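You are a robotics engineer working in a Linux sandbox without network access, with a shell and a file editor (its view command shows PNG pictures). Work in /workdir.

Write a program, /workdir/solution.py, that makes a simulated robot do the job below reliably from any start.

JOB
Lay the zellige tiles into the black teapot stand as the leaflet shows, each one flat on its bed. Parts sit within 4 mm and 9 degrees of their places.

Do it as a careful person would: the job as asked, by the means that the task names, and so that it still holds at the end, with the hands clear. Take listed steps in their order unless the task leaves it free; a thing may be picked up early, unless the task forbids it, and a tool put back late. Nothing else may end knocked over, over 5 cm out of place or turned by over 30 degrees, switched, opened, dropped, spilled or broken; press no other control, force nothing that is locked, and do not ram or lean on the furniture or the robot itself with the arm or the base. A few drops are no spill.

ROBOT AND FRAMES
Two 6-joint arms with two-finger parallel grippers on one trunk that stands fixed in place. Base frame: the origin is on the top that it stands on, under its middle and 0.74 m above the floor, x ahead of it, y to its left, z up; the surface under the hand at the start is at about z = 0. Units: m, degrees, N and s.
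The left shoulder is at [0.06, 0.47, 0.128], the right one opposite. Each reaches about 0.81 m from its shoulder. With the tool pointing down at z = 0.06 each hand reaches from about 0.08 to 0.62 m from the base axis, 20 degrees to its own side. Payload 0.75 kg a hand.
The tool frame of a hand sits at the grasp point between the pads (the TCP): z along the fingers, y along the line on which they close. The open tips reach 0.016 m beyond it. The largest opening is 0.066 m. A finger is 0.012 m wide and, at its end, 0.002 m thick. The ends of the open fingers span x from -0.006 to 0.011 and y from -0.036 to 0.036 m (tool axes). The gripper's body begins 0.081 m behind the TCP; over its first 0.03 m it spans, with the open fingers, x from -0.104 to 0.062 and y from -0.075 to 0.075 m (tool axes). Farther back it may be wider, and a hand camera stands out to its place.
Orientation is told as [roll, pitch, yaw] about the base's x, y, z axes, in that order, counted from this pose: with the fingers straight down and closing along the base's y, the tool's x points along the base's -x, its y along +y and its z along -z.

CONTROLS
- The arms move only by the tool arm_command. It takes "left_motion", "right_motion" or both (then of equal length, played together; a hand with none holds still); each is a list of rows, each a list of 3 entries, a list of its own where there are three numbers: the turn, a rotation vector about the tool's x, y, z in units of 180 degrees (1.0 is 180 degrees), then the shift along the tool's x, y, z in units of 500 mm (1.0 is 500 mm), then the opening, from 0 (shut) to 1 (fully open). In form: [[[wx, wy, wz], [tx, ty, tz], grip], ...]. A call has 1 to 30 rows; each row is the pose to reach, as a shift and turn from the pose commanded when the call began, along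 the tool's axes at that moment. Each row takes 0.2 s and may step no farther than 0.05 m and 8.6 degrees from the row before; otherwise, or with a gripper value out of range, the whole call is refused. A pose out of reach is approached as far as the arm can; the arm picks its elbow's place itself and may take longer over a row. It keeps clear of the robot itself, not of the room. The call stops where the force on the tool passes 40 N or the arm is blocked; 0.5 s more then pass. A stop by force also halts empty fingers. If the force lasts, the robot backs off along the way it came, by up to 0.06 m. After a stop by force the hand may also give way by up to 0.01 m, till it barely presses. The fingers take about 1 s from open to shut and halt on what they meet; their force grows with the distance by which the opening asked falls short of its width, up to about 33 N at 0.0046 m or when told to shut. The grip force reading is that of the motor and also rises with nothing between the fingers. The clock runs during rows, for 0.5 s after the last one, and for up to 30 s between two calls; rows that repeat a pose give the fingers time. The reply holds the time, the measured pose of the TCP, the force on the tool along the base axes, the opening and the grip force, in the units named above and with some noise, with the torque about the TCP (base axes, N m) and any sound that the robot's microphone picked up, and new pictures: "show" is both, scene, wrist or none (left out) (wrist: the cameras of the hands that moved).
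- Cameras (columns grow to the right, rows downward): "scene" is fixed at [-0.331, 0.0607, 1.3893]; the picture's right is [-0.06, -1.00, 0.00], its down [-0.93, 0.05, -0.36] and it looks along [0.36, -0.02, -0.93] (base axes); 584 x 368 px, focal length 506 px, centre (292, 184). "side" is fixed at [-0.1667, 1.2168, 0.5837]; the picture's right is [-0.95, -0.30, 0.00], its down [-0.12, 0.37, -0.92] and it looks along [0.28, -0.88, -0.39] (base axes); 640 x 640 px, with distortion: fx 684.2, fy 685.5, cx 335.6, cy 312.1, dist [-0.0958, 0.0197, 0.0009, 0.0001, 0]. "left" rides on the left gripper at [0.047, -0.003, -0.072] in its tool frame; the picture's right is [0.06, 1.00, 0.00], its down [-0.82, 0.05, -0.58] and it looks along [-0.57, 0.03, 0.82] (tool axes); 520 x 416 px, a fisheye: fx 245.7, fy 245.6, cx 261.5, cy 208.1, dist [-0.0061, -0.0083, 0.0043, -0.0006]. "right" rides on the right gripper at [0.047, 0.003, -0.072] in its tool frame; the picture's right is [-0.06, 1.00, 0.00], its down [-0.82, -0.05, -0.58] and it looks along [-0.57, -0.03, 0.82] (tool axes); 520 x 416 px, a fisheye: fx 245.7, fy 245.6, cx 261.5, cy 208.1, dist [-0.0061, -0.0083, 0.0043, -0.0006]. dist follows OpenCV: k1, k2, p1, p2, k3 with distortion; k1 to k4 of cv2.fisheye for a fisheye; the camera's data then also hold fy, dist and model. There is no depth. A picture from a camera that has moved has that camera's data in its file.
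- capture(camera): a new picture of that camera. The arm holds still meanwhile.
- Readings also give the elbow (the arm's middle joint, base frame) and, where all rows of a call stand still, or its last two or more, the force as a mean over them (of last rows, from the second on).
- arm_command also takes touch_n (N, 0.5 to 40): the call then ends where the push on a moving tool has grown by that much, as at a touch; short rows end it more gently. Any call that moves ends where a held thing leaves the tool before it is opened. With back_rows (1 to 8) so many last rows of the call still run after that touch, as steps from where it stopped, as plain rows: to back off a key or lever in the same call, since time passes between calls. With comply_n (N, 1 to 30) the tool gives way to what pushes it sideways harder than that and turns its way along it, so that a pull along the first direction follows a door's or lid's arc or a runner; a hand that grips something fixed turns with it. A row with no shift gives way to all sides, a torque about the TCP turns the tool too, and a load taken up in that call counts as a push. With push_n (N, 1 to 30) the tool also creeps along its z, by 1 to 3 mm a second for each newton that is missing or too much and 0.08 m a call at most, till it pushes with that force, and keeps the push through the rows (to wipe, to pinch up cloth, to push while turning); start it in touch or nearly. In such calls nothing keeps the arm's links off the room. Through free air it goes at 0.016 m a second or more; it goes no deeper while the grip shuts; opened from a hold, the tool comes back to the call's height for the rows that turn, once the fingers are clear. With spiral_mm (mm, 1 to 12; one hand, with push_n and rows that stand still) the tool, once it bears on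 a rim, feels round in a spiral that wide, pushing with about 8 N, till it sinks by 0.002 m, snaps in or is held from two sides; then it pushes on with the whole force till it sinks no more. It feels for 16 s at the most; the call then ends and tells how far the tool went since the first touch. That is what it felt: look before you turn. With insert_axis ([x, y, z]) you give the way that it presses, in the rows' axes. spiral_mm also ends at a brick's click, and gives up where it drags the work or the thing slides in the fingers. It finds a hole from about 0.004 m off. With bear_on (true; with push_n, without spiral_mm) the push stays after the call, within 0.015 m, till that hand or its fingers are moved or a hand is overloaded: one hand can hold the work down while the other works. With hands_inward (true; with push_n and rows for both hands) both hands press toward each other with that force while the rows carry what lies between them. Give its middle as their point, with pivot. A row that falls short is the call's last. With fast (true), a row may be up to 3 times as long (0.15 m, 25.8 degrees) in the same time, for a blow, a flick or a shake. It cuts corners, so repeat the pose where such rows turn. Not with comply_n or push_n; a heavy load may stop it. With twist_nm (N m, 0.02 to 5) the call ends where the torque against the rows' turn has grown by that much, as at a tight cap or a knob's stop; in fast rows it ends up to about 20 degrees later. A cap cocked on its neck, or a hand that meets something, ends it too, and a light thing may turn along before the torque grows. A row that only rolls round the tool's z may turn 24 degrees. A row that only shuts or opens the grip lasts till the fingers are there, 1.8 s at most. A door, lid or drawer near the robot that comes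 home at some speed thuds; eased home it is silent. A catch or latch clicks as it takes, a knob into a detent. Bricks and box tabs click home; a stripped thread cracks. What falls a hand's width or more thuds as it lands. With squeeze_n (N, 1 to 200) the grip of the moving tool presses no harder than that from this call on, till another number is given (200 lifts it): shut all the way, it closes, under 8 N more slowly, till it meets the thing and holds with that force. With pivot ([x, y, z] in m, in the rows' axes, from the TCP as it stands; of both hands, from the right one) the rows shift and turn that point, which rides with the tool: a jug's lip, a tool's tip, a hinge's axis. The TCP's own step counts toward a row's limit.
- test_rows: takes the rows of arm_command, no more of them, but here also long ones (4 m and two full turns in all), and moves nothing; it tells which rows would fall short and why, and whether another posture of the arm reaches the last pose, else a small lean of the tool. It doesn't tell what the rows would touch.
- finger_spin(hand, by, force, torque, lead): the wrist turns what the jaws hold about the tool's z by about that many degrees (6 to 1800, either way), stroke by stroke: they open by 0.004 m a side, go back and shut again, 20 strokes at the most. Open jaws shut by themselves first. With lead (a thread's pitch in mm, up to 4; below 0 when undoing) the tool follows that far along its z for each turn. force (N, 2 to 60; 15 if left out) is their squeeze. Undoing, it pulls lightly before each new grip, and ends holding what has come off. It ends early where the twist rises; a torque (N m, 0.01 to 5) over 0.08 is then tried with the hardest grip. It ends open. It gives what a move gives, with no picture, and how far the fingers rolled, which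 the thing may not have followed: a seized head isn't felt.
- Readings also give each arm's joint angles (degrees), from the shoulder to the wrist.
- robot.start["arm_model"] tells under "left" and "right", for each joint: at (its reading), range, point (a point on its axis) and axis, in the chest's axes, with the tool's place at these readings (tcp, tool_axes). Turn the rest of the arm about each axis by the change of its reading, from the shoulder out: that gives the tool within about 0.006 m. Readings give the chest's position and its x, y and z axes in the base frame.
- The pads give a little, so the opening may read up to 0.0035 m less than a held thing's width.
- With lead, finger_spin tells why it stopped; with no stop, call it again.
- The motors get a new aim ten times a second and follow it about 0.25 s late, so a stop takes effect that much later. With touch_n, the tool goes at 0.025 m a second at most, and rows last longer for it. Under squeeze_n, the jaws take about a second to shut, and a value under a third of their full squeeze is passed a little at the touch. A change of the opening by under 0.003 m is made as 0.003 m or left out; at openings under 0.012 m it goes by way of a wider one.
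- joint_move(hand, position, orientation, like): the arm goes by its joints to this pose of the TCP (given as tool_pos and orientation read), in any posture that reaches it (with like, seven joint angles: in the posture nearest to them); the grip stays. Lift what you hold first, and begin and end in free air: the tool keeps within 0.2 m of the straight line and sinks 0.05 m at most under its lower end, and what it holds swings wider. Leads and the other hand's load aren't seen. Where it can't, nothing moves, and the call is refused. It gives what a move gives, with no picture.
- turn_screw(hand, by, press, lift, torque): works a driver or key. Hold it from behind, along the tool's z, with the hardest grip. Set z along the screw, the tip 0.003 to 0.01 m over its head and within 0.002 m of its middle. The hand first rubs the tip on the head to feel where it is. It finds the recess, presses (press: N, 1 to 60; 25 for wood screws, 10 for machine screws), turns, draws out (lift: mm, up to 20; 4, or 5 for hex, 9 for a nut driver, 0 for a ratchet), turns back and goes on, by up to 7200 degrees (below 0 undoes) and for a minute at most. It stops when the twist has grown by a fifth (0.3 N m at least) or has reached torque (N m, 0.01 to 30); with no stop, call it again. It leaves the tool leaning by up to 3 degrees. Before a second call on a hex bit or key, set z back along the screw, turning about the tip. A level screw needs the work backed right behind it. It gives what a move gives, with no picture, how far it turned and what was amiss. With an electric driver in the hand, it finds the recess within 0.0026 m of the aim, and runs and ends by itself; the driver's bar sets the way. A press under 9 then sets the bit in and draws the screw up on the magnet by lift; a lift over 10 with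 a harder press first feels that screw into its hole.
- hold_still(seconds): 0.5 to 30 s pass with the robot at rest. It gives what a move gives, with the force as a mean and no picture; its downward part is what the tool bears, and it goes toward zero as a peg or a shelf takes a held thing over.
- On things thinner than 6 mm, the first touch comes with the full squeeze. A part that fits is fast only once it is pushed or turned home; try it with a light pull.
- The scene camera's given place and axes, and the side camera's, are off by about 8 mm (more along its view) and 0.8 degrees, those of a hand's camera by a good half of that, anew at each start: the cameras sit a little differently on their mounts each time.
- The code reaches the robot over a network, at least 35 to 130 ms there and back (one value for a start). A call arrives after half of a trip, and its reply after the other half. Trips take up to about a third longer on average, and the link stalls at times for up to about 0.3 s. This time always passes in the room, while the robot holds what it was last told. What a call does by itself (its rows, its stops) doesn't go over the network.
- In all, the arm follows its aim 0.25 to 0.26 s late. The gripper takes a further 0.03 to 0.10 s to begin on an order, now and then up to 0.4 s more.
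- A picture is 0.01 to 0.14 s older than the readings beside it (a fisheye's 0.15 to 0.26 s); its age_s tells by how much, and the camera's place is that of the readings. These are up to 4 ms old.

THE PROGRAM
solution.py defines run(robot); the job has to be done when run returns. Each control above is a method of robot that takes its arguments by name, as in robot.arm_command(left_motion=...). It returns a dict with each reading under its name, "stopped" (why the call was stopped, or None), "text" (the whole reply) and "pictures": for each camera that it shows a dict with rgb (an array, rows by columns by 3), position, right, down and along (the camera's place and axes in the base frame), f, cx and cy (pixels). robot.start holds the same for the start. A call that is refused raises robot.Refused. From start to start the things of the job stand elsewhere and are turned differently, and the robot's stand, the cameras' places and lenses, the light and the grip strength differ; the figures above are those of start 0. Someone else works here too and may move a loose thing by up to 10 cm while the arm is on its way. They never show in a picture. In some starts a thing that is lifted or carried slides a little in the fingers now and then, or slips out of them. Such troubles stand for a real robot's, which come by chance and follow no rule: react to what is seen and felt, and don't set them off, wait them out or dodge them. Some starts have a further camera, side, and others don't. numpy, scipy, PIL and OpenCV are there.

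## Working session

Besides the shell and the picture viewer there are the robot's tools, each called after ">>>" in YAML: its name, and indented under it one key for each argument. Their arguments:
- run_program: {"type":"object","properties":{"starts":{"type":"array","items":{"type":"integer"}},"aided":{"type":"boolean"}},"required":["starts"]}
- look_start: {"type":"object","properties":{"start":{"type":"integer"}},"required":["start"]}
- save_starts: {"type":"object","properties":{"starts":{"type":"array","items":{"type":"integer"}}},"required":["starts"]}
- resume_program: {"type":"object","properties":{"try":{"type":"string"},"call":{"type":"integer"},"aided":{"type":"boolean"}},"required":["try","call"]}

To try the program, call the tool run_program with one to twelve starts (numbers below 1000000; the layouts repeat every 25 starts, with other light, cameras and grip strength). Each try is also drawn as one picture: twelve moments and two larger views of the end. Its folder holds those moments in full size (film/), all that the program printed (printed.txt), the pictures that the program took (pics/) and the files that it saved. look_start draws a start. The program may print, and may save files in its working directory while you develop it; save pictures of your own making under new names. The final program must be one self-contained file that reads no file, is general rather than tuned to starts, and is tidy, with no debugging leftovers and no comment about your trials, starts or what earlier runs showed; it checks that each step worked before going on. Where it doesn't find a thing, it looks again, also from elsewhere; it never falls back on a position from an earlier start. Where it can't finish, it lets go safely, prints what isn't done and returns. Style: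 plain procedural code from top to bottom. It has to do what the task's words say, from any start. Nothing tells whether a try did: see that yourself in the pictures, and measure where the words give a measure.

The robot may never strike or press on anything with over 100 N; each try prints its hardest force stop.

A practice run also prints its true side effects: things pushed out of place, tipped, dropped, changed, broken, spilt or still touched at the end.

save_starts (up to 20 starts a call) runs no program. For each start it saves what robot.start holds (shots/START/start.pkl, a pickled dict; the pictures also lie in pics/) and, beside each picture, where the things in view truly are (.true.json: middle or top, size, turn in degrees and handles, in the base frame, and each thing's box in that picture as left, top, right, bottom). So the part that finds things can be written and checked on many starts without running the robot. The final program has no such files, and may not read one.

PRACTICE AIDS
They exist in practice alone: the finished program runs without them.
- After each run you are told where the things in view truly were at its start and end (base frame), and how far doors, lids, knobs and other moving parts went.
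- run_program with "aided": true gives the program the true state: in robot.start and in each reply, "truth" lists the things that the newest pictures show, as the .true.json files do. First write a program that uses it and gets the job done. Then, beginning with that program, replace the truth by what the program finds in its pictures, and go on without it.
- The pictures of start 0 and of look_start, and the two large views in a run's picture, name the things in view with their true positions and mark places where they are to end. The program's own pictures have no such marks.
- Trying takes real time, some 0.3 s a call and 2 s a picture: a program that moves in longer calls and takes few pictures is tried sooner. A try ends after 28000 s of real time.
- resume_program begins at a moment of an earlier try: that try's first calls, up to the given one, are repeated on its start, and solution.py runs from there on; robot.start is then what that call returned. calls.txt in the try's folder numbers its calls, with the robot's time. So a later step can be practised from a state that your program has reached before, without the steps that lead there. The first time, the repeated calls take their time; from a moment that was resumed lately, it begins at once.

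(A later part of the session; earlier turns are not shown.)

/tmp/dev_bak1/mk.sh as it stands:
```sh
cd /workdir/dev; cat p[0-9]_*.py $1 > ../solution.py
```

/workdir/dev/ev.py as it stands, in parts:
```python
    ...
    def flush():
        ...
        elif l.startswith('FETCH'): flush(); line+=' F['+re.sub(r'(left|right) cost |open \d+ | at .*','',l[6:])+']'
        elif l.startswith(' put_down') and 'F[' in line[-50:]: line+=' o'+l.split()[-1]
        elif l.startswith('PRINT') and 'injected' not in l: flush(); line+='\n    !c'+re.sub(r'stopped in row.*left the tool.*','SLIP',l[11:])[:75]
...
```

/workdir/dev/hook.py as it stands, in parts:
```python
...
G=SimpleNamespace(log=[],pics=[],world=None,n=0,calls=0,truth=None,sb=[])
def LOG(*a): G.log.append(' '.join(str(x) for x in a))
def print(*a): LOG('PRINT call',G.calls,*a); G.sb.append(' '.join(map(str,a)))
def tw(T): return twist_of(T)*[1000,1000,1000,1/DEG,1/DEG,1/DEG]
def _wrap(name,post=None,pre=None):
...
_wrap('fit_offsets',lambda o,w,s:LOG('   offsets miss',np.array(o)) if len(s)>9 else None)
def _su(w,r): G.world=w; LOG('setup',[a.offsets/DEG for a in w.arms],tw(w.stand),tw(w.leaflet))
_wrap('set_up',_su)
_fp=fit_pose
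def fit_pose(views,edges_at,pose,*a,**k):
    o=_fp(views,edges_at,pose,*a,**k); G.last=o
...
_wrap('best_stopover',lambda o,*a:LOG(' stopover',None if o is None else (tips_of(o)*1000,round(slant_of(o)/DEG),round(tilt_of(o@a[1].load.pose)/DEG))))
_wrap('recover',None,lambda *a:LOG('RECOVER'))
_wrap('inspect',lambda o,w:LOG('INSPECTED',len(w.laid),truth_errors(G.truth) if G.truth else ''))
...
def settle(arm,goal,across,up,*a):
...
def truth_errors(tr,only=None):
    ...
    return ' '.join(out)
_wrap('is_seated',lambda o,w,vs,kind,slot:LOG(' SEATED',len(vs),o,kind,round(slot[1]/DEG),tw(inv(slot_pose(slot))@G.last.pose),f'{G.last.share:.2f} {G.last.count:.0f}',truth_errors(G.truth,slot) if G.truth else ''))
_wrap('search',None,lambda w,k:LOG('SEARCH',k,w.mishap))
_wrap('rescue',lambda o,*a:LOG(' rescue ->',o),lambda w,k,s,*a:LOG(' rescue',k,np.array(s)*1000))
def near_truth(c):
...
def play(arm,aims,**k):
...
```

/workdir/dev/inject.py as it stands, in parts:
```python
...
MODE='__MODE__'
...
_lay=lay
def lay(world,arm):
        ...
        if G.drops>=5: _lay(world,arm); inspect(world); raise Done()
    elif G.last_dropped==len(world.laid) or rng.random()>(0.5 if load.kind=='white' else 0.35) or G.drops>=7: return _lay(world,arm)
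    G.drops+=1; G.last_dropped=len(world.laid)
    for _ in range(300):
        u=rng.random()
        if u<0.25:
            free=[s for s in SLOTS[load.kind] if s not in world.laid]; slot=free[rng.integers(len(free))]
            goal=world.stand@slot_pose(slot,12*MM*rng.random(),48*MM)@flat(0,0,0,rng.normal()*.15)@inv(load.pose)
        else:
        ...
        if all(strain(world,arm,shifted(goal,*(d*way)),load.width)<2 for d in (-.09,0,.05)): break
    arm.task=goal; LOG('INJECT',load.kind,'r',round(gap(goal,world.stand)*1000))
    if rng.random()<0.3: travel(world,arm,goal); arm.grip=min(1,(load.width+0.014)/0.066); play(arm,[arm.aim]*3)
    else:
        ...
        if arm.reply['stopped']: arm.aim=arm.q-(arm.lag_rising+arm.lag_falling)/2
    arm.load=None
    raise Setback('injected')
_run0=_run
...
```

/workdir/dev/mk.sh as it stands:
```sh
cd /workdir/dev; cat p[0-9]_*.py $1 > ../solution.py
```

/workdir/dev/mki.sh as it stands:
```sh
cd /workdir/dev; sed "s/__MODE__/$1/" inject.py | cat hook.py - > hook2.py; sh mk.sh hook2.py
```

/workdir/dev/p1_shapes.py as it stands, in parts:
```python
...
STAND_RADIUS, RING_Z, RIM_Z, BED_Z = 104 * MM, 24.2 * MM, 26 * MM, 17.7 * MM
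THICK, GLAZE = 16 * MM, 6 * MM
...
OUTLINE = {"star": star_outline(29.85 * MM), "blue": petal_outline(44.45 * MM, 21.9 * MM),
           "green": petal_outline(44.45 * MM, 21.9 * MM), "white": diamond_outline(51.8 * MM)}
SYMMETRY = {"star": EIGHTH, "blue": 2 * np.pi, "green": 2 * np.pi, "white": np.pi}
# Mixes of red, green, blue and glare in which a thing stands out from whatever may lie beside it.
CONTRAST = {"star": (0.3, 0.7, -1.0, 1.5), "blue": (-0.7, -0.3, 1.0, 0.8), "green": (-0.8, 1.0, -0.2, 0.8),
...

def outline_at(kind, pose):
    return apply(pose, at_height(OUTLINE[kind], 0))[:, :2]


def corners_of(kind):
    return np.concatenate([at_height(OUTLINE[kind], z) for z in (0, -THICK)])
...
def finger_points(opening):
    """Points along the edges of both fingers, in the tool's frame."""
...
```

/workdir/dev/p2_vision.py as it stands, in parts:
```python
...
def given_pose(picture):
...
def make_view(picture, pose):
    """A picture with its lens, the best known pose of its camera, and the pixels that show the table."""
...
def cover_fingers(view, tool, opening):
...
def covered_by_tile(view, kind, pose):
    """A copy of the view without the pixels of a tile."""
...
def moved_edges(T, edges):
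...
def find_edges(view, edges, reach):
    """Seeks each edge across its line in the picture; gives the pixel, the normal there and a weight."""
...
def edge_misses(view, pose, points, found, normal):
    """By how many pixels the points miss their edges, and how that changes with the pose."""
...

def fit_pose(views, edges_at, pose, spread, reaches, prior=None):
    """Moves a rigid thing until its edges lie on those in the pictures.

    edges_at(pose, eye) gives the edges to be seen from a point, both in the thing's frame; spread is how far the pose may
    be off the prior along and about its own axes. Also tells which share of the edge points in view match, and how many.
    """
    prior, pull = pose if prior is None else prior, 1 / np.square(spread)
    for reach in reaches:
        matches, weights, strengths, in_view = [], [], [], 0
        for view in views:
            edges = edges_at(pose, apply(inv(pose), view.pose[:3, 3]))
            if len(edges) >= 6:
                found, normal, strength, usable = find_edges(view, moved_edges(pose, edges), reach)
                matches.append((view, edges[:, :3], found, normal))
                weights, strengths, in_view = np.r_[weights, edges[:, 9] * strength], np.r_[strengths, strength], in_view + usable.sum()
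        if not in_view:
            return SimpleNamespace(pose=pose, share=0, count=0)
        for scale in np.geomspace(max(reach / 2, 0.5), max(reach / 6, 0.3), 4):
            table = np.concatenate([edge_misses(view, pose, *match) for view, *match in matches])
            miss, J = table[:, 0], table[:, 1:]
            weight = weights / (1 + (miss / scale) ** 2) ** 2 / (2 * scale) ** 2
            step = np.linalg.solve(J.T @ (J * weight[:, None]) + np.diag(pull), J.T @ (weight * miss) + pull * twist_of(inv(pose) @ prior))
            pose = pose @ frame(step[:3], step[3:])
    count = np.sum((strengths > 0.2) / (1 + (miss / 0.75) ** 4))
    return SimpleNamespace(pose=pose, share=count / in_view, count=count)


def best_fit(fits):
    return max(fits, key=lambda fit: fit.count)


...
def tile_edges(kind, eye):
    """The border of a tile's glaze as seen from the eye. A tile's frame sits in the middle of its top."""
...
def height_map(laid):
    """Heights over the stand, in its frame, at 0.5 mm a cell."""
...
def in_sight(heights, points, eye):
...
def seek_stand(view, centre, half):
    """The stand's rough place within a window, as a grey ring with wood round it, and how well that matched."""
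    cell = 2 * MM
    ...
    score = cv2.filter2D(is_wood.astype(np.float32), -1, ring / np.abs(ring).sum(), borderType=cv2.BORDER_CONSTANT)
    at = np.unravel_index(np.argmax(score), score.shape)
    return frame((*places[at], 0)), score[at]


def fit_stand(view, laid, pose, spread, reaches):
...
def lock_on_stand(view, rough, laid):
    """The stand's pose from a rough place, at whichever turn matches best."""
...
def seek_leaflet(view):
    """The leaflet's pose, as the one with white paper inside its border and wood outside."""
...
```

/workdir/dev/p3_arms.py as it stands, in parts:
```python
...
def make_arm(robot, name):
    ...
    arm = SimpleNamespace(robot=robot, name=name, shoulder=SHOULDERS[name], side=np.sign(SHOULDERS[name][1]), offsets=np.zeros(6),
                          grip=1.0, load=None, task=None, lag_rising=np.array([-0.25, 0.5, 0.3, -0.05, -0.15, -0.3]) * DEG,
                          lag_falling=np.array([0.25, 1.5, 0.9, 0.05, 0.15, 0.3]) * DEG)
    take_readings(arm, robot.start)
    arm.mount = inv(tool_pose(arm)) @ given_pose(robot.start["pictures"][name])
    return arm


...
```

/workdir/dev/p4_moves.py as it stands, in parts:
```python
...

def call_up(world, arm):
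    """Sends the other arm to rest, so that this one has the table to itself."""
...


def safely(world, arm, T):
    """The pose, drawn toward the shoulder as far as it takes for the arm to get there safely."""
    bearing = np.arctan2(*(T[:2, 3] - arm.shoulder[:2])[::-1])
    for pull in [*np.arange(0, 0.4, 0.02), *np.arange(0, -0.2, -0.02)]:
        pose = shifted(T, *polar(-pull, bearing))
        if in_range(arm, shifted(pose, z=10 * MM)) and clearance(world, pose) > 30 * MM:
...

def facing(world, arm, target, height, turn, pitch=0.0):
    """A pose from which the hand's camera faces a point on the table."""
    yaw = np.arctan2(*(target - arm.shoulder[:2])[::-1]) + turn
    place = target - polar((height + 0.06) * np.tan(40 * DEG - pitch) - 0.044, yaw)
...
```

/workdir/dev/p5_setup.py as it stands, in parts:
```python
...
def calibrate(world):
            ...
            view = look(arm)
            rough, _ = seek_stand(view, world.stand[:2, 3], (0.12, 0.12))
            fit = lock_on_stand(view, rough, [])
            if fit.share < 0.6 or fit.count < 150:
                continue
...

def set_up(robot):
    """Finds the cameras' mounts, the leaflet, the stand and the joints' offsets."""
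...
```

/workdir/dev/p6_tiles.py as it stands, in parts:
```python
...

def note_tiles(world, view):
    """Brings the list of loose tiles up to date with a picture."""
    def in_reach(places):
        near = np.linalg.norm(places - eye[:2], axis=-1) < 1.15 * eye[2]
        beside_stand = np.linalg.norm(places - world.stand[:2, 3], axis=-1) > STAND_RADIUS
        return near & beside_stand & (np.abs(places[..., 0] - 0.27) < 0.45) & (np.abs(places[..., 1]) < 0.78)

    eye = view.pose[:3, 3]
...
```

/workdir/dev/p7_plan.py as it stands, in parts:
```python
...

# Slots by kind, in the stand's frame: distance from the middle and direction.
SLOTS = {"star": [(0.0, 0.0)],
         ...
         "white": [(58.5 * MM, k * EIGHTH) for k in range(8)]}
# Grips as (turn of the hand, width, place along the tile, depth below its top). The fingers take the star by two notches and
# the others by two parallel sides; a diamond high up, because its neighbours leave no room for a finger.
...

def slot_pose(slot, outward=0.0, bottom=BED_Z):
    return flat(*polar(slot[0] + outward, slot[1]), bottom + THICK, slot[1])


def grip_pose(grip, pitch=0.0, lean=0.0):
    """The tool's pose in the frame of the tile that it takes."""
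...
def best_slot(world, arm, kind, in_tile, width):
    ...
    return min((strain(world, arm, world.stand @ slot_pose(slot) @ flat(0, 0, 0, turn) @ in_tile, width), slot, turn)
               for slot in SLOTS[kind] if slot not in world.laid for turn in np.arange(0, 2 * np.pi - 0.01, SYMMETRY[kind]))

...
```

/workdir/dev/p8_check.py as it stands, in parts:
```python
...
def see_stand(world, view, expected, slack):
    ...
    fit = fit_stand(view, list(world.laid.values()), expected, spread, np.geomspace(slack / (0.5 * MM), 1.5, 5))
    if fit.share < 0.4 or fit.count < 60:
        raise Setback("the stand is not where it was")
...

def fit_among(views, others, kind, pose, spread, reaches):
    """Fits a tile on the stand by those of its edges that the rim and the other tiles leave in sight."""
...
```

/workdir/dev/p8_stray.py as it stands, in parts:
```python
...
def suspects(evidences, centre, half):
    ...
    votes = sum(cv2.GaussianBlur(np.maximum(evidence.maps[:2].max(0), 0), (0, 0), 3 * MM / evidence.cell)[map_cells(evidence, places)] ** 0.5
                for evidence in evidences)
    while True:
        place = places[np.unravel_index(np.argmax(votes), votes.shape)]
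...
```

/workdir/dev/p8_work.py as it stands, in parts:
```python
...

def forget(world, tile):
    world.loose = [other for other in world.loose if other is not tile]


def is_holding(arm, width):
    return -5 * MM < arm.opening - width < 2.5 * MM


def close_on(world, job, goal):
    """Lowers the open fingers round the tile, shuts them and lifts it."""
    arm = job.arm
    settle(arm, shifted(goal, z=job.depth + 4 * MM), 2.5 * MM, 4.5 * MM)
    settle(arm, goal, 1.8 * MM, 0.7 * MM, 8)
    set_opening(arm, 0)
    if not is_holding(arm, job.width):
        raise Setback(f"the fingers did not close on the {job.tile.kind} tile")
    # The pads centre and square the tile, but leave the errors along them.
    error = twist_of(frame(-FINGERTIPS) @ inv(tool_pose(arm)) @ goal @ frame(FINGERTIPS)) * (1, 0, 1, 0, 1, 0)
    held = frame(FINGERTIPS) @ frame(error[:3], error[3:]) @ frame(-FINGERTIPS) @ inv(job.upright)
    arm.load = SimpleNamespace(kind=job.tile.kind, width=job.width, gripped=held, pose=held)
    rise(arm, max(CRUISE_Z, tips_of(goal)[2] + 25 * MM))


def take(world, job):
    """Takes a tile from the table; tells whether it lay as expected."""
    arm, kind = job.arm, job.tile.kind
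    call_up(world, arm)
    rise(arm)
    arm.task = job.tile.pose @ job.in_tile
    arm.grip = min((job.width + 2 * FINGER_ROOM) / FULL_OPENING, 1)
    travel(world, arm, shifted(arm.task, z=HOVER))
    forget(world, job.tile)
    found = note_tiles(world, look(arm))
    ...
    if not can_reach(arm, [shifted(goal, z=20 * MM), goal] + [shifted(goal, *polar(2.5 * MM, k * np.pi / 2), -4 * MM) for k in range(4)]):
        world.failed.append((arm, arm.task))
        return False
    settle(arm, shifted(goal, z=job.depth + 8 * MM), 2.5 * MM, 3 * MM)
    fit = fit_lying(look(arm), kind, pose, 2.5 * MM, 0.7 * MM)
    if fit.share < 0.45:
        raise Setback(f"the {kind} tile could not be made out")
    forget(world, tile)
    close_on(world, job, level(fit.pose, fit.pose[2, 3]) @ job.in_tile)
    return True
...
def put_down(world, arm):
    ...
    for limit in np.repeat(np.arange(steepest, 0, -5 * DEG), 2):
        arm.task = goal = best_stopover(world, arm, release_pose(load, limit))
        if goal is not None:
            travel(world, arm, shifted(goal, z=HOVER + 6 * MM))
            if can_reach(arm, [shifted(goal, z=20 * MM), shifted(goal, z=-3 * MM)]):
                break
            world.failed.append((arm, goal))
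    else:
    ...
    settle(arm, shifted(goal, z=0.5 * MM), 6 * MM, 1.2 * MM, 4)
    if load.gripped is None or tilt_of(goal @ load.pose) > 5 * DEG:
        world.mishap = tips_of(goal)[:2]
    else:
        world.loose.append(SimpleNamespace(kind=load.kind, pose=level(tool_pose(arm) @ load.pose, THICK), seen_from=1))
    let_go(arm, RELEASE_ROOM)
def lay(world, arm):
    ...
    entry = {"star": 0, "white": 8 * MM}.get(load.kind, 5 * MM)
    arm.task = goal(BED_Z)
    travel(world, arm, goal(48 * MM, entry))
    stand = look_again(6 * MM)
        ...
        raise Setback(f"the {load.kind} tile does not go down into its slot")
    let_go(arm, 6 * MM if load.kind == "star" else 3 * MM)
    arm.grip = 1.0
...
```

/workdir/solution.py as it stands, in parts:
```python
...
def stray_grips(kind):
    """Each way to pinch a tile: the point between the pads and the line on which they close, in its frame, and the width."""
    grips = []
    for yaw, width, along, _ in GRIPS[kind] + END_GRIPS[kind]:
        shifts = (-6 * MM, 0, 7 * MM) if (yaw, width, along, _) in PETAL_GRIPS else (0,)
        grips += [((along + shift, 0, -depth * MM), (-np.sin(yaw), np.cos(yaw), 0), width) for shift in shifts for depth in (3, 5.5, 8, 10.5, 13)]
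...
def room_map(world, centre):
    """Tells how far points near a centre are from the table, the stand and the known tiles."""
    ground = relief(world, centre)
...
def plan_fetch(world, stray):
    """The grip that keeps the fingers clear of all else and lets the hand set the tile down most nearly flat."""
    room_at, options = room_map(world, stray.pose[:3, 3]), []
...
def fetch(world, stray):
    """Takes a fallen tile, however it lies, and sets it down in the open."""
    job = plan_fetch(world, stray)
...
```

```bash
cd /workdir/dev; rm -rf /tmp/dev_bak3; mkdir /tmp/dev_bak3; cp p[0-9]_*.py hook.py inject.py /tmp/dev_bak3/
cat > ed1.py <<'EOF'
import re
def sub(f,a,b,n=1):
    s=open(f).read(); assert s.count(a)>=1,(f,a); assert n==0 or s.count(a)==n,(f,a,s.count(a)); open(f,'w').write(s.replace(a,b))
def cut(f,a,b,new):
    s=open(f).read(); i=s.index(a); j=len(s) if b is None else s.index(b,i); open(f,'w').write(s[:i]+new+s[j:])
EOF
cat > e.py <<'EOF'
from ed1 import *
# weighted share
cut('p2_vision.py','def fit_pose(','def best_fit','''def fit_pose(views, edges_at, pose, spread, reaches, prior=None):
    """Moves a rigid thing until its edges lie on those in the pictures.

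    edges_at(pose, eye) gives the edges to be seen from a point, both in the thing's frame; spread is how far the pose may
    be off the prior along and about its own axes. Also tells which share of the edges in view match, and how many points.
    """
    prior, pull = pose if prior is None else prior, 1 / np.square(spread)
    for reach in reaches:
        matches, weights, strengths = [], [], []
        for view in views:
            edges = edges_at(pose, apply(inv(pose), view.pose[:3, 3]))
            if len(edges) >= 6:
                found, normal, strength, usable = find_edges(view, moved_edges(pose, edges), reach)
                matches.append((view, edges[:, :3], found, normal))
                weights, strengths = np.r_[weights, edges[:, 9] * usable], np.r_[strengths, strength]
        if not np.any(weights):
            return SimpleNamespace(pose=pose, share=0, count=0)
        for scale in np.geomspace(max(reach / 2, 0.5), max(reach / 6, 0.3), 4):
            table = np.concatenate([edge_misses(view, pose, *match) for view, *match in matches])
            miss, J = table[:, 0], table[:, 1:]
            weight = weights * strengths / (1 + (miss / scale) ** 2) ** 2 / (2 * scale) ** 2
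            gradient = J.T @ (weight * miss) + pull * twist_of(inv(pose) @ prior)
            step = np.linalg.solve(J.T @ (J * weight[:, None]) + np.diag(pull), gradient)
            pose = pose @ frame(step[:3], step[3:])
    matched = (strengths > 0.2) / (1 + (miss / 0.75) ** 4)
    return SimpleNamespace(pose=pose, share=np.average(matched, weights=weights), count=matched.sum())


''')
sub('p3_arms.py','grip=1.0, load=None, task=None, lag_rising','grip=1.0, load=None, lag_rising')
sub('p3_arms.py','''    arm.mount = inv(tool_pose(arm)) @ given_pose(robot.start["pictures"][name])''','''    arm.aim, arm.mount = arm.q, inv(tool_pose(arm)) @ given_pose(robot.start["pictures"][name])''')

cut('p5_setup.py','def set_up(',None,'''def set_up(world):
    """Finds the cameras' mounts, the leaflet, the stand and the joints' offsets."""
    for arm in world.arms:
        rise(arm, 0.15)
    find_mounts(world)
    for arm in world.arms:
        jump(arm, joints_for(arm, resting_pose(arm)))
    picture = world.robot.capture(camera="scene")["pictures"]["scene"]
    view = make_view(picture, given_pose(picture))
    world.stand = seen_from_above = seek_stand(view, (0.3, 0), (0.18, 0.28))
    world.leaflet = seek_leaflet(view)
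    if not calibrate(world):
        raise Setback("the teapot stand could not be located")
    error = world.stand[:2, 3] - seen_from_above[:2, 3]
    world.leaflet = shifted(world.leaflet, *error * (np.linalg.norm(error) < 45 * MM))
    world.stand = flat(*world.stand[:2, 3], 0, wrap(yaw_of(world.stand), EIGHTH))
    world.ready = True

''')
sub('p5_setup.py','''            rough, _ = seek_stand(view, world.stand[:2, 3], (0.12, 0.12))
            fit = lock_on_stand(view, rough, [])
''','''            fit = lock_on_stand(view, seek_stand(view, world.stand[:2, 3], (0.12, 0.12)), [])
''')
sub('p2_vision.py','''as a grey ring with wood round it, and how well that matched."""''','''as a grey ring with wood round it."""''')
sub('p2_vision.py','''    at = np.unravel_index(np.argmax(score), score.shape)
    return frame((*places[at], 0)), score[at]
''','''    return frame((*places[np.unravel_index(np.argmax(score), score.shape)], 0))
''')

sub('p6_tiles.py','''def note_tiles(world, view):''','''def is_workable(places):
    """Which places are on the table and within the reach of an arm."""
    near = np.min([np.linalg.norm(places - shoulder[:2], axis=-1) for shoulder in SHOULDERS.values()], 0) < 0.72
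    return near & (np.abs(places[..., 0] - 0.27) < 0.45) & (np.abs(places[..., 1]) < 0.78)


def note_tiles(world, view):''')
sub('p6_tiles.py','''        beside_stand = np.linalg.norm(places - world.stand[:2, 3], axis=-1) > STAND_RADIUS
        return near & beside_stand & (np.abs(places[..., 0] - 0.27) < 0.45) & (np.abs(places[..., 1]) < 0.78)
''','''        return near & is_workable(places) & (np.linalg.norm(places - world.stand[:2, 3], axis=-1) > STAND_RADIUS)
''')
open('p6_tiles.py','a').write('''

def forget(world, tile):
    world.loose = [other for other in world.loose if other is not tile]


def free_slots(world, kind):
    return [slot for slot in SLOTS[kind] if slot not in world.laid]


def unaccounted(world, kind):
    """How many tiles of a kind are neither laid nor known to lie on the table."""
    return len(free_slots(world, kind)) - sum(tile.kind == kind for tile in world.loose)


def survey(world):
    """Looks over the table until every tile is known; gives the pictures."""
    views = []
    for stops in SURVEYS:
        for arm in sorted(world.arms, key=lambda arm: -gap(tool_pose(arm), resting_pose(arm))):
            for x, y, yaw in stops:
                goal = pointing_down(x, y * arm.side, 0.28, yaw * DEG * arm.side)
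                if any(unaccounted(world, kind) > 0 for kind in SLOTS) and in_range(arm, goal) and clearance(world, goal) > 20 * MM:
                    call_up(world, arm)
                    arm.grip = 1.0
                    travel(world, arm, goal)
                    views.append(look(arm))
                    note_tiles(world, views[-1])
    return views

''')
cut('p4_moves.py','def call_up(','def safely','''def send_to_rest(world, arm):
    if gap(tool_pose(arm), resting_pose(arm)) > 30 * MM:
        rise(arm)
        travel(world, arm, resting_pose(arm))


def call_up(world, arm, height=CRUISE_Z):
    """Sends the other arm to rest, so that this one has the table to itself, and lifts this one's hand to travel."""
    for other in world.arms:
        if other is not arm:
            send_to_rest(world, other)
    rise(arm, height)


def nearest_arm(world, spot):
    return min(world.arms, key=lambda arm: np.linalg.norm(spot - arm.shoulder[:2]))


def bearing_of(arm, spot):
    return np.arctan2(*(spot - arm.shoulder[:2])[::-1])


''')
sub('p4_moves.py','''    bearing = np.arctan2(*(T[:2, 3] - arm.shoulder[:2])[::-1])
    for pull in [*np.arange(0, 0.4, 0.02), *np.arange(0, -0.2, -0.02)]:
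        pose = shifted(T, *polar(-pull, bearing))''','''    for pull in [*np.arange(0, 0.4, 0.02), *np.arange(0, -0.2, -0.02)]:
        pose = shifted(T, *polar(-pull, bearing_of(arm, T[:2, 3])))''')
sub('p4_moves.py','np.arctan2(*(target - arm.shoulder[:2])[::-1]) + turn','bearing_of(arm, target) + turn')

# slots move to the shapes
s=open('p7_plan.py').read(); i=s.index('# Slots by kind'); j=s.index('# Grips as'); slots=s[i:j]
sub('p7_plan.py',slots,'')
sp='''def slot_pose(slot, outward=0.0, bottom=BED_Z):
    return flat(*polar(slot[0] + outward, slot[1]), bottom + THICK, slot[1])


'''
sub('p7_plan.py',sp,'')
sub('p1_shapes.py','# Mixes of red',slots.replace('Slots by kind, in','Slots by kind, in the order of laying and in')+'# Mixes of red')
sub('p1_shapes.py','\n\n\n\ndef outline_at','\n\n\n'+sp+'def outline_at')
sub('p7_plan.py','for slot in SLOTS[kind] if slot not in world.laid for turn','for slot in free_slots(world, kind) for turn')

sub('p8_check.py','fit.share < 0.4 or','fit.share < 0.42 or')
cut('p8_check.py','def fit_among(',None,'''def error_in_slot(world, views, kind, slot):
    """The pose of a tile in its slot's frame, by the edges that the rim and its neighbours leave in sight; None if none is there."""
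    def edges_at(pose, eye):
        edges = tile_edges(kind, eye)
        return edges[in_sight(heights, apply(pose, edges[:, :3] + 0.7 * MM * edges[:, 6:9]) + (0, 0, 0.5 * MM), apply(pose, eye))]

    heights, trust = height_map([tile for other, tile in world.laid.items() if other != slot]), min(len(views), 3)
    spread = [2.5 * MM, 2.5 * MM, 0.7 * MM * trust, DEG * trust, DEG * trust, 4 * DEG]
    fit = fit_pose(views, edges_at, slot_pose(slot), spread, (5, 3.5, 2.5, 1.5))
    return inv(slot_pose(slot)) @ fit.pose if fit.share > 0.5 and fit.count > 15 else None


def is_seated(kind, error):
    """Whether a tile with this pose in its slot's frame lies flat on the bed and in its place."""
    if error is None or error[2, 3] > 2.5 * MM or tilt_of(error) > 5 * DEG:
        return False
    return np.hypot(*error[:2, 3]) < 3.6 * MM and abs(wrap(yaw_of(error), SYMMETRY[kind])) < 8 * DEG


def look_at_stand(world, arm, turn):
    """A picture from above the stand, told in the stand's frame; finds the stand anew if it has been moved."""
    middle, laid = world.stand[:2, 3], list(world.laid.values())
    for height in (0.13, 0.25):
        travel(world, arm, safely(world, arm, pointing_down(*middle, height, bearing_of(arm, middle) + turn)))
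        view = look(arm)
        if arm.load:
            view = covered_by_tile(view, arm.load.kind, tool_pose(arm) @ arm.load.pose)
        fit = fit_stand(view, laid, world.stand, [10 * MM] * 3 + [2 * DEG] * 3, (9, 6, 4, 2.5, 1.5))
        if fit.share < 0.55:
            rough = seek_stand(view, middle, (0.15, 0.15)) @ flat(0, 0, 0, yaw_of(world.stand))
            anew = lock_on_stand(view, rough, laid)
            fit = anew if anew.count > 1.15 * fit.count else fit
        if fit.share > 0.45 and fit.count > 100:
            if gap(fit.pose, world.stand) > 5 * MM or abs(yaw_of(inv(world.stand) @ fit.pose)) > 3 * DEG:
                world.stand = level(fit.pose, 0)
            return from_stand(view, fit.pose)
    raise Setback("the stand could not be found again")


def inspect(world):
    """Looks at the mosaic from three sides and strikes from the list of laid tiles those that are not seated."""
    arm = nearest_arm(world, world.stand[:2, 3])
    call_up(world, arm)
    arm.grip = 1.0
    views = [look_at_stand(world, arm, turn * DEG) for turn in (-110, 0, 110)]
    for slot, (kind, _) in list(world.laid.items()):
        if not is_seated(kind, error_in_slot(world, views, kind, slot)):
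            del world.laid[slot]
            world.handled_at[kind] = (world.stand @ slot_pose(slot))[:2, 3]
    world.doubtful = False

''')

sub('p8_stray.py','''                for evidence in evidences)
    while True:''','''                for evidence in evidences) * is_workable(places[..., :2])
    while True:''')

f='p8_work.py'
cut(f,'def forget(','def is_holding','')
sub(f,'-5 * MM < arm.opening - width < 2.5 * MM','-4 * MM < arm.opening - width < 3.5 * MM')
sub(f,'''    rise(arm)
    arm.task = job.tile.pose @ job.in_tile
    arm.grip = min((job.width + 2 * FINGER_ROOM) / FULL_OPENING, 1)
    travel(world, arm, shifted(arm.task, z=HOVER))
''','''    goal = job.tile.pose @ job.in_tile
    world.task, world.handled_at[kind] = (arm, goal), job.tile.pose[:2, 3]
    arm.grip = min((job.width + 2 * FINGER_ROOM) / FULL_OPENING, 1)
    travel(world, arm, shifted(goal, z=HOVER))
''')
sub(f,'''        world.failed.append((arm, arm.task))
        return False
''','''        world.failed.append(world.task)
        return False
    forget(world, tile)
''')
sub(f,'''could not be made out")
    forget(world, tile)
''','''could not be made out")
''')
sub(f,'''        arm.task = goal = best_stopover(world, arm, release_pose(load, limit))
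        if goal is not None:
''','''        goal = best_stopover(world, arm, release_pose(load, limit))
        if goal is not None:
            world.task = (arm, goal)
''')
sub(f,'''            world.failed.append((arm, goal))''','''            world.failed.append(world.task)''')
sub(f,'''    if load.gripped is None or tilt_of(goal @ load.pose) > 5 * DEG:
        world.mishap = tips_of(goal)[:2]
    else:
''','''    world.handled_at[load.kind] = tips_of(goal)[:2]
    if tilt_of(goal @ load.pose) < 5 * DEG:
''')
sub(f,'    arm.task = goal(BED_Z)\n','    world.task = (arm, goal(BED_Z))\n')
cut(f,'    let_go(arm, 6 * MM if',None,'''    world.handled_at[load.kind] = (stand @ slot_pose(slot))[:2, 3]
    let_go(arm, 6 * MM if load.kind == "star" else 3 * MM)
    arm.grip = 1.0
    view = look(arm)
    stand = see_stand(world, covered_by_tile(view, load.kind, stand @ slot_pose(slot)), stand, 3 * MM)
    if not is_seated(load.kind, error_in_slot(world, [from_stand(view, stand)], load.kind, slot)):
        raise Setback(f"the {load.kind} tile does not seem to be seated")
    world.laid[slot] = (load.kind, slot_pose(slot))
    world.doubtful = not any(free_slots(world, kind) for kind in SLOTS)

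''')
EOF
python e.py
cat > p8_xfetch.py <<'EOF'

# ---------------------------------------------------------------- setting a fallen tile right

SEARCH_Z = 0.09


def stray_grips(kind):
    """Each way to pinch a tile: the point between the pads and the line on which they close, in its frame, and the width.

    With each go its cost, and how far the pads may be askew to the faces that they take.
    """
    grips = []
    for grip, depth in itertools.product(GRIPS[kind] + END_GRIPS[kind], np.linspace(3, 13, 5) * MM):
        yaw, width, along, _ = grip
        terms = (3, 0) if grip in END_GRIPS[kind] else (0, 15 * DEG)
        for shift in (-6 * MM, 0, 7 * MM) if grip in PETAL_GRIPS else (0,):
            grips.append(((along + shift, 0, -depth), (-np.sin(yaw), np.cos(yaw), 0), width, *terms))
    for x, y, side in itertools.product(np.arange(-3, 4) * 6 * MM, np.arange(-3, 4) * 5 * MM, (1, -1)):
        if cv2.pointPolygonTest(np.float32(OUTLINE[kind]), (x, y), True) > 3 * MM:
            grips.append(((x, y, -THICK / 2), (0, 0, side), THICK, 3 * (abs(x) > 12 * MM) + 12 * (kind != "star"), 15 * DEG))
    return grips


def room_map(world, centre):
    """Tells how far points near a centre are from the table, the stand and the known tiles."""
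    ground = relief(world, centre)
    rooms = distance_transform_edt(np.arange(60) * MM > ground.heights.T[..., None] + 0.5 * MM, MM)
    return lambda points: map_coordinates(rooms, (points - (*ground.corner, 0)).T / MM, order=1, mode="nearest")


def righting_cost(kind, in_tile):
    """How much work is left once a tile that is held like this has been set down."""
    cost = np.interp(slant_of(in_tile) / DEG, (20, 55, 90, 110, 145, 170), (0, 4, 16, 28, 28, 50))
    if slant_of(in_tile) > 95 * DEG and kind != "star":
        # It will be set on edge, where it only stands if it is on a long side.
        cost += 20 * abs(in_tile[0, 2]) / np.hypot(*in_tile[:2, 2] + 1e-9)
    return cost


def plan_fetch(world, stray):
    """The grip that keeps the fingers clear of all else and lets the hand set the tile down most nearly flat."""
    room_at, options = room_map(world, stray.pose[:3, 3]), []
    for point, line, width, grip_cost, most_skew in stray_grips(stray.kind):
        line, off_centre = stray.pose[:3, :3] @ line, np.linalg.norm(np.add(point, (0, 0, THICK / 2)))
        yaw, lean = np.arctan2(-line[0], line[1]), np.arcsin(np.clip(line[2], -1, 1))
        for pitch, skew in itertools.product(np.arange(-42, 37, 6) * DEG, {0, np.clip(lean, -most_skew, most_skew)}):
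            if abs(lean - skew) > 50 * DEG:
                continue
            goal, square = (pointing_down(*apply(stray.pose, point), yaw, pitch, angle) @ frame((0, 0, 2 * MM))
                            for angle in (lean - skew, lean))
            in_tile = inv(stray.pose) @ square
            cost = grip_cost + righting_cost(stray.kind, in_tile) + 2 * abs(pitch) + 4 * abs(lean) + 6 * abs(skew) + 250 * off_centre
            for margin, extra in ((FINGER_ROOM, 0), (4.5 * MM, 2.5)):
                opening = min(width + 2 * margin, FULL_OPENING)
                room = room_at(apply(goal, np.concatenate([finger_points(w) for w in np.linspace(width, opening, 3)]))).min()
                if room > 1.5 * MM:
                    options.append(SimpleNamespace(cost=cost + extra + 16 * max(0, 1 - room / (5 * MM)), goal=goal, in_tile=in_tile,
                                                   width=width, opening=opening))
    best = None
    for option, arm in itertools.product(sorted(options, key=lambda option: option.cost), world.arms):
        if best is None or option.cost < best.cost:
            cost = option.cost + strain(world, arm, option.goal, option.width)
            if cost < (best.cost if best else np.inf):
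                best = SimpleNamespace(**{**vars(option), "cost": cost, "arm": arm})
    return best


def fetch(world, kind, job):
    """Takes a fallen tile, however it lies, and sets it down in the open."""
    arm, goal = job.arm, job.goal
    call_up(world, arm, SEARCH_Z)
    world.task, arm.grip = (arm, goal), job.opening / FULL_OPENING
    before = goal @ frame((0, 0, -22 * MM))
    travel(world, arm, shifted(before, z=max(CRUISE_Z - tips_of(before)[2], 18 * MM)))
    if not can_reach(arm, [before, goal]):
        raise Setback(f"the {arm.name} hand cannot get at the {kind} tile")
    settle(arm, before, 2.5 * MM, 2.5 * MM)
    settle(arm, goal @ frame((0, 0, -9 * MM)), 1.8 * MM, 2 * MM, 6)
    settle(arm, goal, 1.5 * MM, 1 * MM, 6)
    set_opening(arm, 0)
    if abs(arm.opening - job.width) > 7 * MM:
        raise Setback(f"the fingers did not close on the {kind} tile")
    arm.load = SimpleNamespace(kind=kind, width=arm.opening + 1.5 * MM, pose=inv(job.in_tile))
    rise(arm, max(CRUISE_Z, tips_of(goal)[2] + 30 * MM))
    put_down(world, arm)


def press_home(world, slot, error):
    """For a tile that sits askew in its slot: the shut fingers press on its higher side and draw it to its place."""
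    place, off = world.stand @ slot_pose(slot), apply(error, (0, 0, -THICK / 2))[:2]
    spot = error[:2, 3] - 7 * MM * error[:2, 2] / max(np.hypot(*error[:2, 2]), 0.3)
    options = [(arm, place @ pointing_down(*spot, -2.5 * MM, k * EIGHTH)) for arm in world.arms for k in range(8)]
    arm, goal = min(options, key=lambda option: strain(world, *option, 0))
    world.failed.append((arm, goal))
    call_up(world, arm, SEARCH_Z)
    travel(world, arm, shifted(goal, z=30 * MM))
    set_opening(arm, 0)
    settle(arm, shifted(goal, z=8 * MM + 20 * MM * np.sin(tilt_of(error))), 1.2 * MM, 2 * MM)
    for share in (0, 0, 1, 1):
        nudge(arm, shifted(goal, *place[:2, :2] @ (-share * off)))
    rise(arm)


def failures_near(world, spot):
    return sum(np.linalg.norm(tips_of(pose)[:2] - spot) < 20 * MM for _, pose in world.failed)


def look_round(world, kind, spot):
    """Pictures of a place from above and from four sides, or fewer if the missing tile turns up flat on the table."""
    arm, views = nearest_arm(world, spot), []
    call_up(world, arm, SEARCH_Z)
    arm.grip = 1.0
    goals = [safely(world, arm, pointing_down(*spot, 0.16, bearing_of(arm, spot) + turn * DEG)) for turn in (0, -100)]
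    for goal in goals + [facing(world, arm, spot, SEARCH_Z, turn * DEG) for turn in (-135, -45, 45, 135)]:
        travel(world, arm, goal)
        view = look(arm)
        for tile in note_tiles(world, view):
            # A tile that the fingers keep missing only seems to lie flat.
            if tile.kind == kind and failures_near(world, tile.pose[:2, 3]) >= 2:
                forget(world, tile)
        if unaccounted(world, kind) <= 0:
            break
        fit = fit_stand(view, list(world.laid.values()), world.stand, [3 * MM] * 3 + [0.7 * DEG] * 3, (6, 4, 2.5, 1.5))
        if fit.share > 0.45 and fit.count > 150:
            view.pose = world.stand @ inv(fit.pose) @ view.pose
        views.append(view)
    return views


def set_right(world, stray, errors):
    """Counts a tile as laid, presses it home or fetches it, according to how it lies; errors are its fits in the free slots."""
    kind, spot = stray.kind, stray.pose[:2, 3]
    slot = min(errors, key=lambda slot: gap(world.stand @ slot_pose(slot), stray.pose))
    error = inv(world.stand @ slot_pose(slot)) @ stray.pose if errors[slot] is None else errors[slot]
    if is_seated(kind, error):
        world.laid[slot] = (kind, slot_pose(slot))
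        return
    world.handled_at[kind] = spot
    world.doubtful = world.doubtful or gap(stray.pose, world.stand) < STAND_RADIUS + 40 * MM
    off = np.linalg.norm(apply(error, (0, 0, -THICK / 2)) + (0, 0, THICK / 2))
    in_slot = off < 12 * MM and tilt_of(error) < 65 * DEG and abs(wrap(yaw_of(error), SYMMETRY[kind])) < 20 * DEG
    job = plan_fetch(world, stray)
    if in_slot and (job is None or job.cost > 14 - 3 * (kind == "white") + 5 * failures_near(world, spot)):
        press_home(world, slot, error)
    elif job:
        fetch(world, kind, job)
    else:
        raise Setback(f"the {kind} tile lies where the fingers cannot take it")


def rescue(world, kind, spot, follow=True):
    """Looks for a missing tile round a place and deals with it; tells whether it was found."""
    views = look_round(world, kind, spot)
    if unaccounted(world, kind) <= 0:
        return True
    on_stand = [from_stand(view, world.stand) for view in views]
    errors = {slot: error_in_slot(world, on_stand, kind, slot) for slot in free_slots(world, kind)}
    seated = {slot: (kind, slot_pose(slot)) for slot, error in errors.items() if is_seated(kind, error)}
    if seated:
        world.laid.update(seated)
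        world.handled_at[kind] = spot
        return True
    evidences = [weigh(world, view, kind, spot, 0.22, MM) for view in views]
    strays = [fit_stray(world, evidences, kind, place) for place in itertools.islice(suspects(evidences, spot, 0.12), 3)]
    stray = max(strays, key=lambda stray: max(stray.score, 0) * stray.share)
    if stray.score < 3e-4 or stray.share < (0.05 if stray.score > 6e-4 else 0.3):
        return False
    if follow and np.linalg.norm(stray.pose[:2, 3] - spot) > 45 * MM:
        return rescue(world, kind, stray.pose[:2, 3], False)
    set_right(world, stray, errors)
    return True


def search(world, kind):
    """Looks for a missing tile round the place where it was last handled, then all over the table."""
    if kind in world.handled_at and rescue(world, kind, world.handled_at.pop(kind)):
        return
    views = survey(world)
    if unaccounted(world, kind) > 0:
        places = suspects([weigh(world, view, kind, (0.25, 0), 0.8, 2 * MM) for view in views], (0.25, 0), 0.7)
        if not any(rescue(world, kind, place[:2]) for place in itertools.islice(places, 3)):
            print(f"A {kind} tile cannot be found for now.")
            world.elusive.add(kind)

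EOF
cat > p9_run.py <<'EOF'

# ---------------------------------------------------------------- the job

# How long the robot goes on trying without laying a further tile, in seconds, and how many steps it takes at most.
PATIENCE, MOST_STEPS = 1000, 400


def recover(world, arm):
    """After a setback: lifts the hand, finds the stand anew if the hand was near it, and sets down what it holds."""
    spot = tips_of(tool_pose(arm))[:2]
    play(arm, [arm.aim] * 2)
    if arm.load and arm.opening < 5 * MM:
        world.handled_at[arm.load.kind], arm.load = spot, None
    if not arm.load:
        set_opening(arm, max(arm.opening + 8 * MM, 20 * MM))
    with contextlib.suppress(Setback):
        rise(arm, 0.08)
    jump(arm, joints_for(arm, safely(world, arm, pointing_down(*spot, 0.1, yaw_of(tool_pose(arm) @ DOWN)))))
    if np.linalg.norm(spot - world.stand[:2, 3]) < STAND_RADIUS + 40 * MM:
        world.doubtful = True
        look_at_stand(world, arm, 0)
    if arm.load:
        put_down(world, arm)


def advance(world, kind):
    """Brings one tile of the kind to its slot or nearer to it."""
    job = plan(world, kind)
    if job is None:
        world.loose = [tile for tile in world.loose if tile.kind != kind]
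        world.elusive.discard(kind)
    elif take(world, job):
        (lay if job.direct else put_down)(world, job.arm)


def next_step(world):
    """Accounts for every tile first, then checks the mosaic if it is in doubt, and only then lays on."""
    missing = [kind for kind in SLOTS if unaccounted(world, kind) > 0 and kind not in world.elusive]
    if not world.ready:
        world.troubled = False
        set_up(world)
    elif world.troubled:
        for arm in world.arms:
            if arm.load or gap(tool_pose(arm), resting_pose(arm)) > 30 * MM or np.abs(arm.q - arm.aim).max() > 3 * DEG:
                recover(world, arm)
        world.troubled = False
    elif missing:
        search(world, missing[-1])
    elif world.doubtful:
        inspect(world)
    else:
        advance(world, next(kind for kind in SLOTS if free_slots(world, kind)))


def leave(world, arm):
    """Lowers a tile that the hand still holds on to whatever lies below, lets go, and takes the hand away."""
    if arm.load:
        corners, ground = apply(tool_pose(arm) @ arm.load.pose, corners_of(arm.load.kind)), relief(world, tips_of(tool_pose(arm)))
        with contextlib.suppress(Setback):
            nudge(arm, shifted(tool_pose(arm), z=np.max(ground.heights[map_cells(ground, corners)]) - corners[:, 2].min()))
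        let_go(arm, RELEASE_ROOM)
    if world.ready:
        send_to_rest(world, arm)


def run(robot):
    # laid: kind and pose by slot; loose: the tiles known to lie flat on the table; task: the arm at work and the pose that it
    # is after; failed: the tasks that went wrong; handled_at: where each kind was last handled; elusive: kinds sought in vain.
    world = SimpleNamespace(robot=robot, arms=[make_arm(robot, name) for name in SHOULDERS], laid={}, loose=[], task=None, failed=[],
                            handled_at={}, elusive=set(), ready=False, troubled=False, doubtful=False)
    record, deadline = 0, PATIENCE
    for _ in range(MOST_STEPS):
        world.task = None
        try:
            next_step(world)
        except (Setback, robot.Refused) as setback:
            print(f"Setback: {setback}.")
            world.troubled = True
            if world.task:
                world.failed.append(world.task)
        left = {kind: len(free_slots(world, kind)) for kind in SLOTS if free_slots(world, kind)}
        time = max(arm.reply["time"] for arm in world.arms)
        if len(world.laid) > record:
            record, deadline = len(world.laid), time + PATIENCE
        if time > deadline or not (left or world.doubtful):
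            break
    for arm in world.arms:
        with contextlib.suppress(Setback, robot.Refused):
            leave(world, arm)
    if left:
        print("Not done; tiles that are not laid:", ", ".join(f"{count} {kind}" for kind, count in left.items()))
    else:
        print("All tiles are laid, but the last check did not succeed." if world.doubtful else "All tiles are laid and seated.")
EOF
cat > e.py <<'EOF'
from ed1 import *
f='hook.py'
sub(f,"def _su(w,r): G.world=w;","def _su(o,w): G.world=w;")
sub(f,"_wrap('recover',None,lambda *a:LOG('RECOVER'))","_wrap('recover',None,lambda w,a:LOG('RECOVER',a.name,'opening',a.opening))\n_wrap('press_home',lambda o,w,*a:LOG(' pressed'),lambda w,s,e:LOG('PRESS',round(s[1]/DEG),tw(e)))")
cut(f,"_wrap('is_seated'","_wrap('rescue'","""_wrap('error_in_slot',lambda o,w,vs,kind,slot:LOG(' SEATED',len(vs),is_seated(kind,o),kind,round(slot[1]/DEG),tw(inv(slot_pose(slot))@G.last.pose),f'{G.last.share:.2f} {G.last.count:.0f}',truth_errors(G.truth,slot) if G.truth else ''))
_wrap('search',None,lambda w,k:LOG('SEARCH',k,w.handled_at.get(k)))
""")
sub('inject.py',"arm.task=goal;","world.task=(arm,goal);")
sub('inject.py',"""    arm.load=None
    raise""","""    arm.load=None; world.handled_at[load.kind]=tips_of(tool_pose(arm))[:2]
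    raise""")
sub('inject.py',"""    elif G.last_dropped""","""    elif MODE=='slot':
        if load.kind!='white' or G.last_dropped==len(world.laid): return _lay(world,arm)
    elif G.last_dropped""")
sub('inject.py',"u=rng.random()\n","u=rng.random()*(MODE!='slot')\n")
sub('inject.py',"    if rng.random()<0.3:","    if rng.random()<0.3 or MODE=='slot':")
sub('inject.py',"12*MM*rng.random(),48*MM)@flat(0,0,0,rng.normal()*.15)","(12*rng.random()-3*(MODE=='slot'))*MM,(48-8*(MODE=='slot'))*MM)@flat(0,rng.normal()*2*MM,0,rng.normal()*.1)")
sub('ev.py',"        elif l.startswith(' put_down')","        elif l.startswith('PRESS'): flush(); line+=' '+re.sub(r' +',' ',l)\n        elif l.startswith(' put_down')")
EOF
python e.py; sh mk.sh; python -c "
import ast;s=open('/workdir/solution.py').read();ast.parse(s);print(len(s.split('\n')),sum(len(l)>140 for l in s.split('\n')))"; grep -n "mishap\|arm.task\|next_kind" p[0-9]_*.py
```

```text
1674 10
```

```bash
cd /workdir/dev; cat > e.py <<'EOF'
from ed1 import *
sub('p9_run.py'," or np.abs(arm.q - arm.aim).max() > 3 * DEG:",":")
sub('p9_run.py',"        world.troubled = False\n        set_up(world)","        set_up(world)")
sub('p8_xfetch.py','''    if in_slot and (job is None or job.cost > 14 - 3 * (kind == "white") + 5 * failures_near(world, spot)):''','''    worth_pressing = (kind == "white" or tilt_of(error) < 8 * DEG) and failures_near(world, spot) < 2
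    if in_slot and (worth_pressing or job is None):''')
EOF
python e.py; cat > t24.py <<'EOF'
from dl import *
good=[];bad=[];cnt=[]
_fp=fit_pose
def fit_pose(*a,**k):
    global last; last=_fp(*a,**k); return last
def V(g):
    p=dict(g['pic']); p['rgb']=cv2.imdecode(p['rgb'],1)
    v=make_view(p,g['tool']@g['mount']); cover_fingers(v,g['tool'],g['opening']); return v
for d in sorted(glob.glob('../runs/020_start*')):
    P=pickle.load(open(d+'/pics.pkl','rb'))
    S=[g for g in P if g['stand'] is not None and tips_of(g['tool'])[2]>.26 and not g['laid']][:6]
    w=SimpleNamespace(stand=S[0]['stand'],leaflet=S[0]['leaflet'],loose=[])
    for g in S: note_tiles(w,V(g))
    cnt.append([sum(t.kind==k for t in w.loose) for k in SLOTS])
    for i,g in enumerate(P[:-1]):
        if g['load'] is None and P[i-1]['load'] and len(P[i+1]['laid'])==len(g['laid'])+1:
            v=V(g); w.laid=g['laid']; slot=[s for s in P[i+1]['laid'] if s not in g['laid']][0]; kind=P[i-1]['load'][0]
            try: st=see_stand(w,covered_by_tile(v,kind,g['stand']@slot_pose(slot)),g['stand'],4*MM)
            except Setback: print('stand',d,i,last.share,last.count); continue
            vs=[from_stand(v,st)]; e=error_in_slot(w,vs,kind,slot); good.append((last.share,last.count,is_seated(kind,e),np.hypot(*(inv(slot_pose(slot))@last.pose)[:2,3])*1000))
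            w.laid=P[i+1]['laid']
            for s in free_slots(w,kind):
                e=error_in_slot(w,vs,kind,s); bad.append((last.share,last.count,is_seated(kind,e)))
good=np.array(good,float);bad=np.array(bad,float); print(np.array(cnt).T)
print(len(good),good[:,2].mean(),np.percentile(good,[0,2,10,50,98,100],axis=0)); print(len(bad),bad[:,2].sum()); b=bad[bad[:,1]>15]; print(b[np.argsort(-b[:,0])[:8]])
EOF
time python t24.py
```

```text
Traceback (most recent call last):
  File "/workdir/dev/t24.py", line 20, in <module>
    vs=[from_stand(v,st)]; e=error_in_slot(w,vs,kind,slot); good.append((last.share,last.count,is_seated(kind,e),np.hypot(*(inv(slot_pose(slot))@last.pose)[:2,3])*1000))
                                                                         ^^^^
NameError: name 'last' is not defined. Did you mean: 'list'?

real	0m2.706s
user	0m2.666s
sys	0m0.183s
```

```bash
cd /workdir/dev; sed -i 's/^def V(g):/import dl; dl.fit_pose=fit_pose\ndef V(g):/' t24.py; time python t24.py
```

```text
[[1 1 1 1 0 0 1 1 1 1 1 1]
 [4 4 4 4 4 4 3 3 4 3 3 4]
 [4 4 4 4 4 4 4 4 3 4 4 3]
 [8 8 8 8 8 8 8 8 8 8 9 8]]
178 1.0 [[  0.6   52.4    1.     0.12]
 [  0.76  57.19   1.     0.19]
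 [  0.85  61.     1.     0.36]
 [  0.94  65.45   1.     0.86]
 [  1.   107.78   1.     2.03]
 [  1.   116.49   1.     2.46]]
412 1.0
[[ 0.78 38.33  0.  ]
 [ 0.59 38.7   0.  ]
 [ 0.55 16.03  1.  ]
 [ 0.5  22.22  0.  ]
 [ 0.48 19.78  0.  ]
 [ 0.45 39.97  0.  ]
 [ 0.45 19.88  0.  ]
 [ 0.44 16.92  0.  ]]
real	0m51.232s
user	0m50.565s
sys	0m0.997s
```

```bash
cd /workdir/dev; sed -i 's/fit.share > 0.5 and fit.count > 15/fit.share > 0.55 and fit.count > 35/' p8_check.py; cat > t25.py <<'EOF'
from dl import *
import dl
if len(sys.argv)>1:
    s=open('/tmp/dev_bak3/p2_vision.py').read(); exec(s[s.index('def fit_pose('):s.index('def best_fit')],dl.__dict__)
def V(g):
    p=dict(g['pic']); p['rgb']=cv2.imdecode(p['rgb'],1)
    v=make_view(p,g['tool']@g['mount']); cover_fingers(v,g['tool'],g['opening']); return v
cnt=[]
for d in sorted(glob.glob('../runs/020_start*')):
    P=pickle.load(open(d+'/pics.pkl','rb'))
    S=[g for g in P if g['stand'] is not None and tips_of(g['tool'])[2]>.26 and not g['laid']]
    w=SimpleNamespace(stand=S[0]['stand'],leaflet=S[0]['leaflet'],loose=[]); n=0
    for g in S: n+=len(note_tiles(w,V(g)))
    cnt.append([sum(t.kind==k for t in w.loose) for k in SLOTS]+[len(S),n])
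print(np.array(cnt).T)
EOF
python t25.py & python t25.py old; wait
```

```text
[[  1   1   1   1   1   1   1   1   1   1   1   1]
 [  4   4   4   4   4   4   4   4   4   4   4   4]
 [  4   4   4   4   4   4   4   4   4   4   4   4]
 [  8   8   8   8   8   8   8   8   8   8   8   8]
 [  6   6   6  34  12  12  12   8   8   8   8  12]
 [ 38  40  38 178  67  62  57  44  42  42  42  63]]
[[  1   1   1   1   1   1   1   1   1   1   1   1]
 [  4   4   4   4   4   4   4   4   4   4   4   4]
 [  4   4   4   4   4   4   4   4   4   4   4   4]
 [  8   8   8   8   8   8   8   8   8   8   8   8]
 [  6   6   6  34  12  12  12   8   8   8   8  12]
 [ 38  40  38 177  67  62  57  44  42  42  42  63]]
```

```bash
cd /workdir/dev; sh mki.sh mix; cat > t26.py <<'EOF'
from dl import *
def V(g):
    p=dict(g['pic']); p['rgb']=cv2.imdecode(p['rgb'],1)
    v=make_view(p,g['tool']@g['mount']); cover_fingers(v,g['tool'],g['opening']); return v
for d in sorted(glob.glob('../runs/020_start*')):
    P=pickle.load(open(d+'/pics.pkl','rb'))
    S=[(i,g) for i,g in enumerate(P) if g['stand'] is not None and tips_of(g['tool'])[2]>.26 and not g['laid']][:16]
    w=SimpleNamespace(stand=S[0][1]['stand'],leaflet=S[0][1]['leaflet'],loose=[]); seen=[]
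    for n,(i,g) in enumerate(S):
        for t in note_tiles(w,V(g)):
            m=[s for s in seen if s[0]==t.kind and gap(s[1],t.pose)<.02]
            if m: m[0][2].append(i)
            else: seen.append((t.kind,t.pose,[i]))
    print(d[8:],'first',S[0][0],[(k,(p[:2,3]*1000).round().astype(int).tolist(),ii) for k,p,ii in seen if ii[0]>S[5][0]], 'once:',sum(len([i for i in s[2] if i<=S[5][0]])==1 for s in seen))
EOF
python t26.py
```

```text
020_start1 first 14 [] once: 6
020_start10 first 14 [] once: 4
020_start11 first 14 [] once: 7
020_start13 first 14 [] once: 5
020_start14 first 14 [('star', [33, -320], [25])] once: 3
020_start15 first 14 [('star', [92, -266], [25])] once: 6
020_start16 first 14 [('blue', [36, -252], [25])] once: 8
020_start3 first 14 [('blue', [99, 133], [21])] once: 5
020_start4 first 14 [('green', [55, 129], [21])] once: 7
020_start6 first 14 [('blue', [110, 324], [21])] once: 6
020_start8 first 14 [('blue', [62, 246], [21])] once: 7
020_start9 first 26 [('green', [86, -246], [37])] once: 4
```

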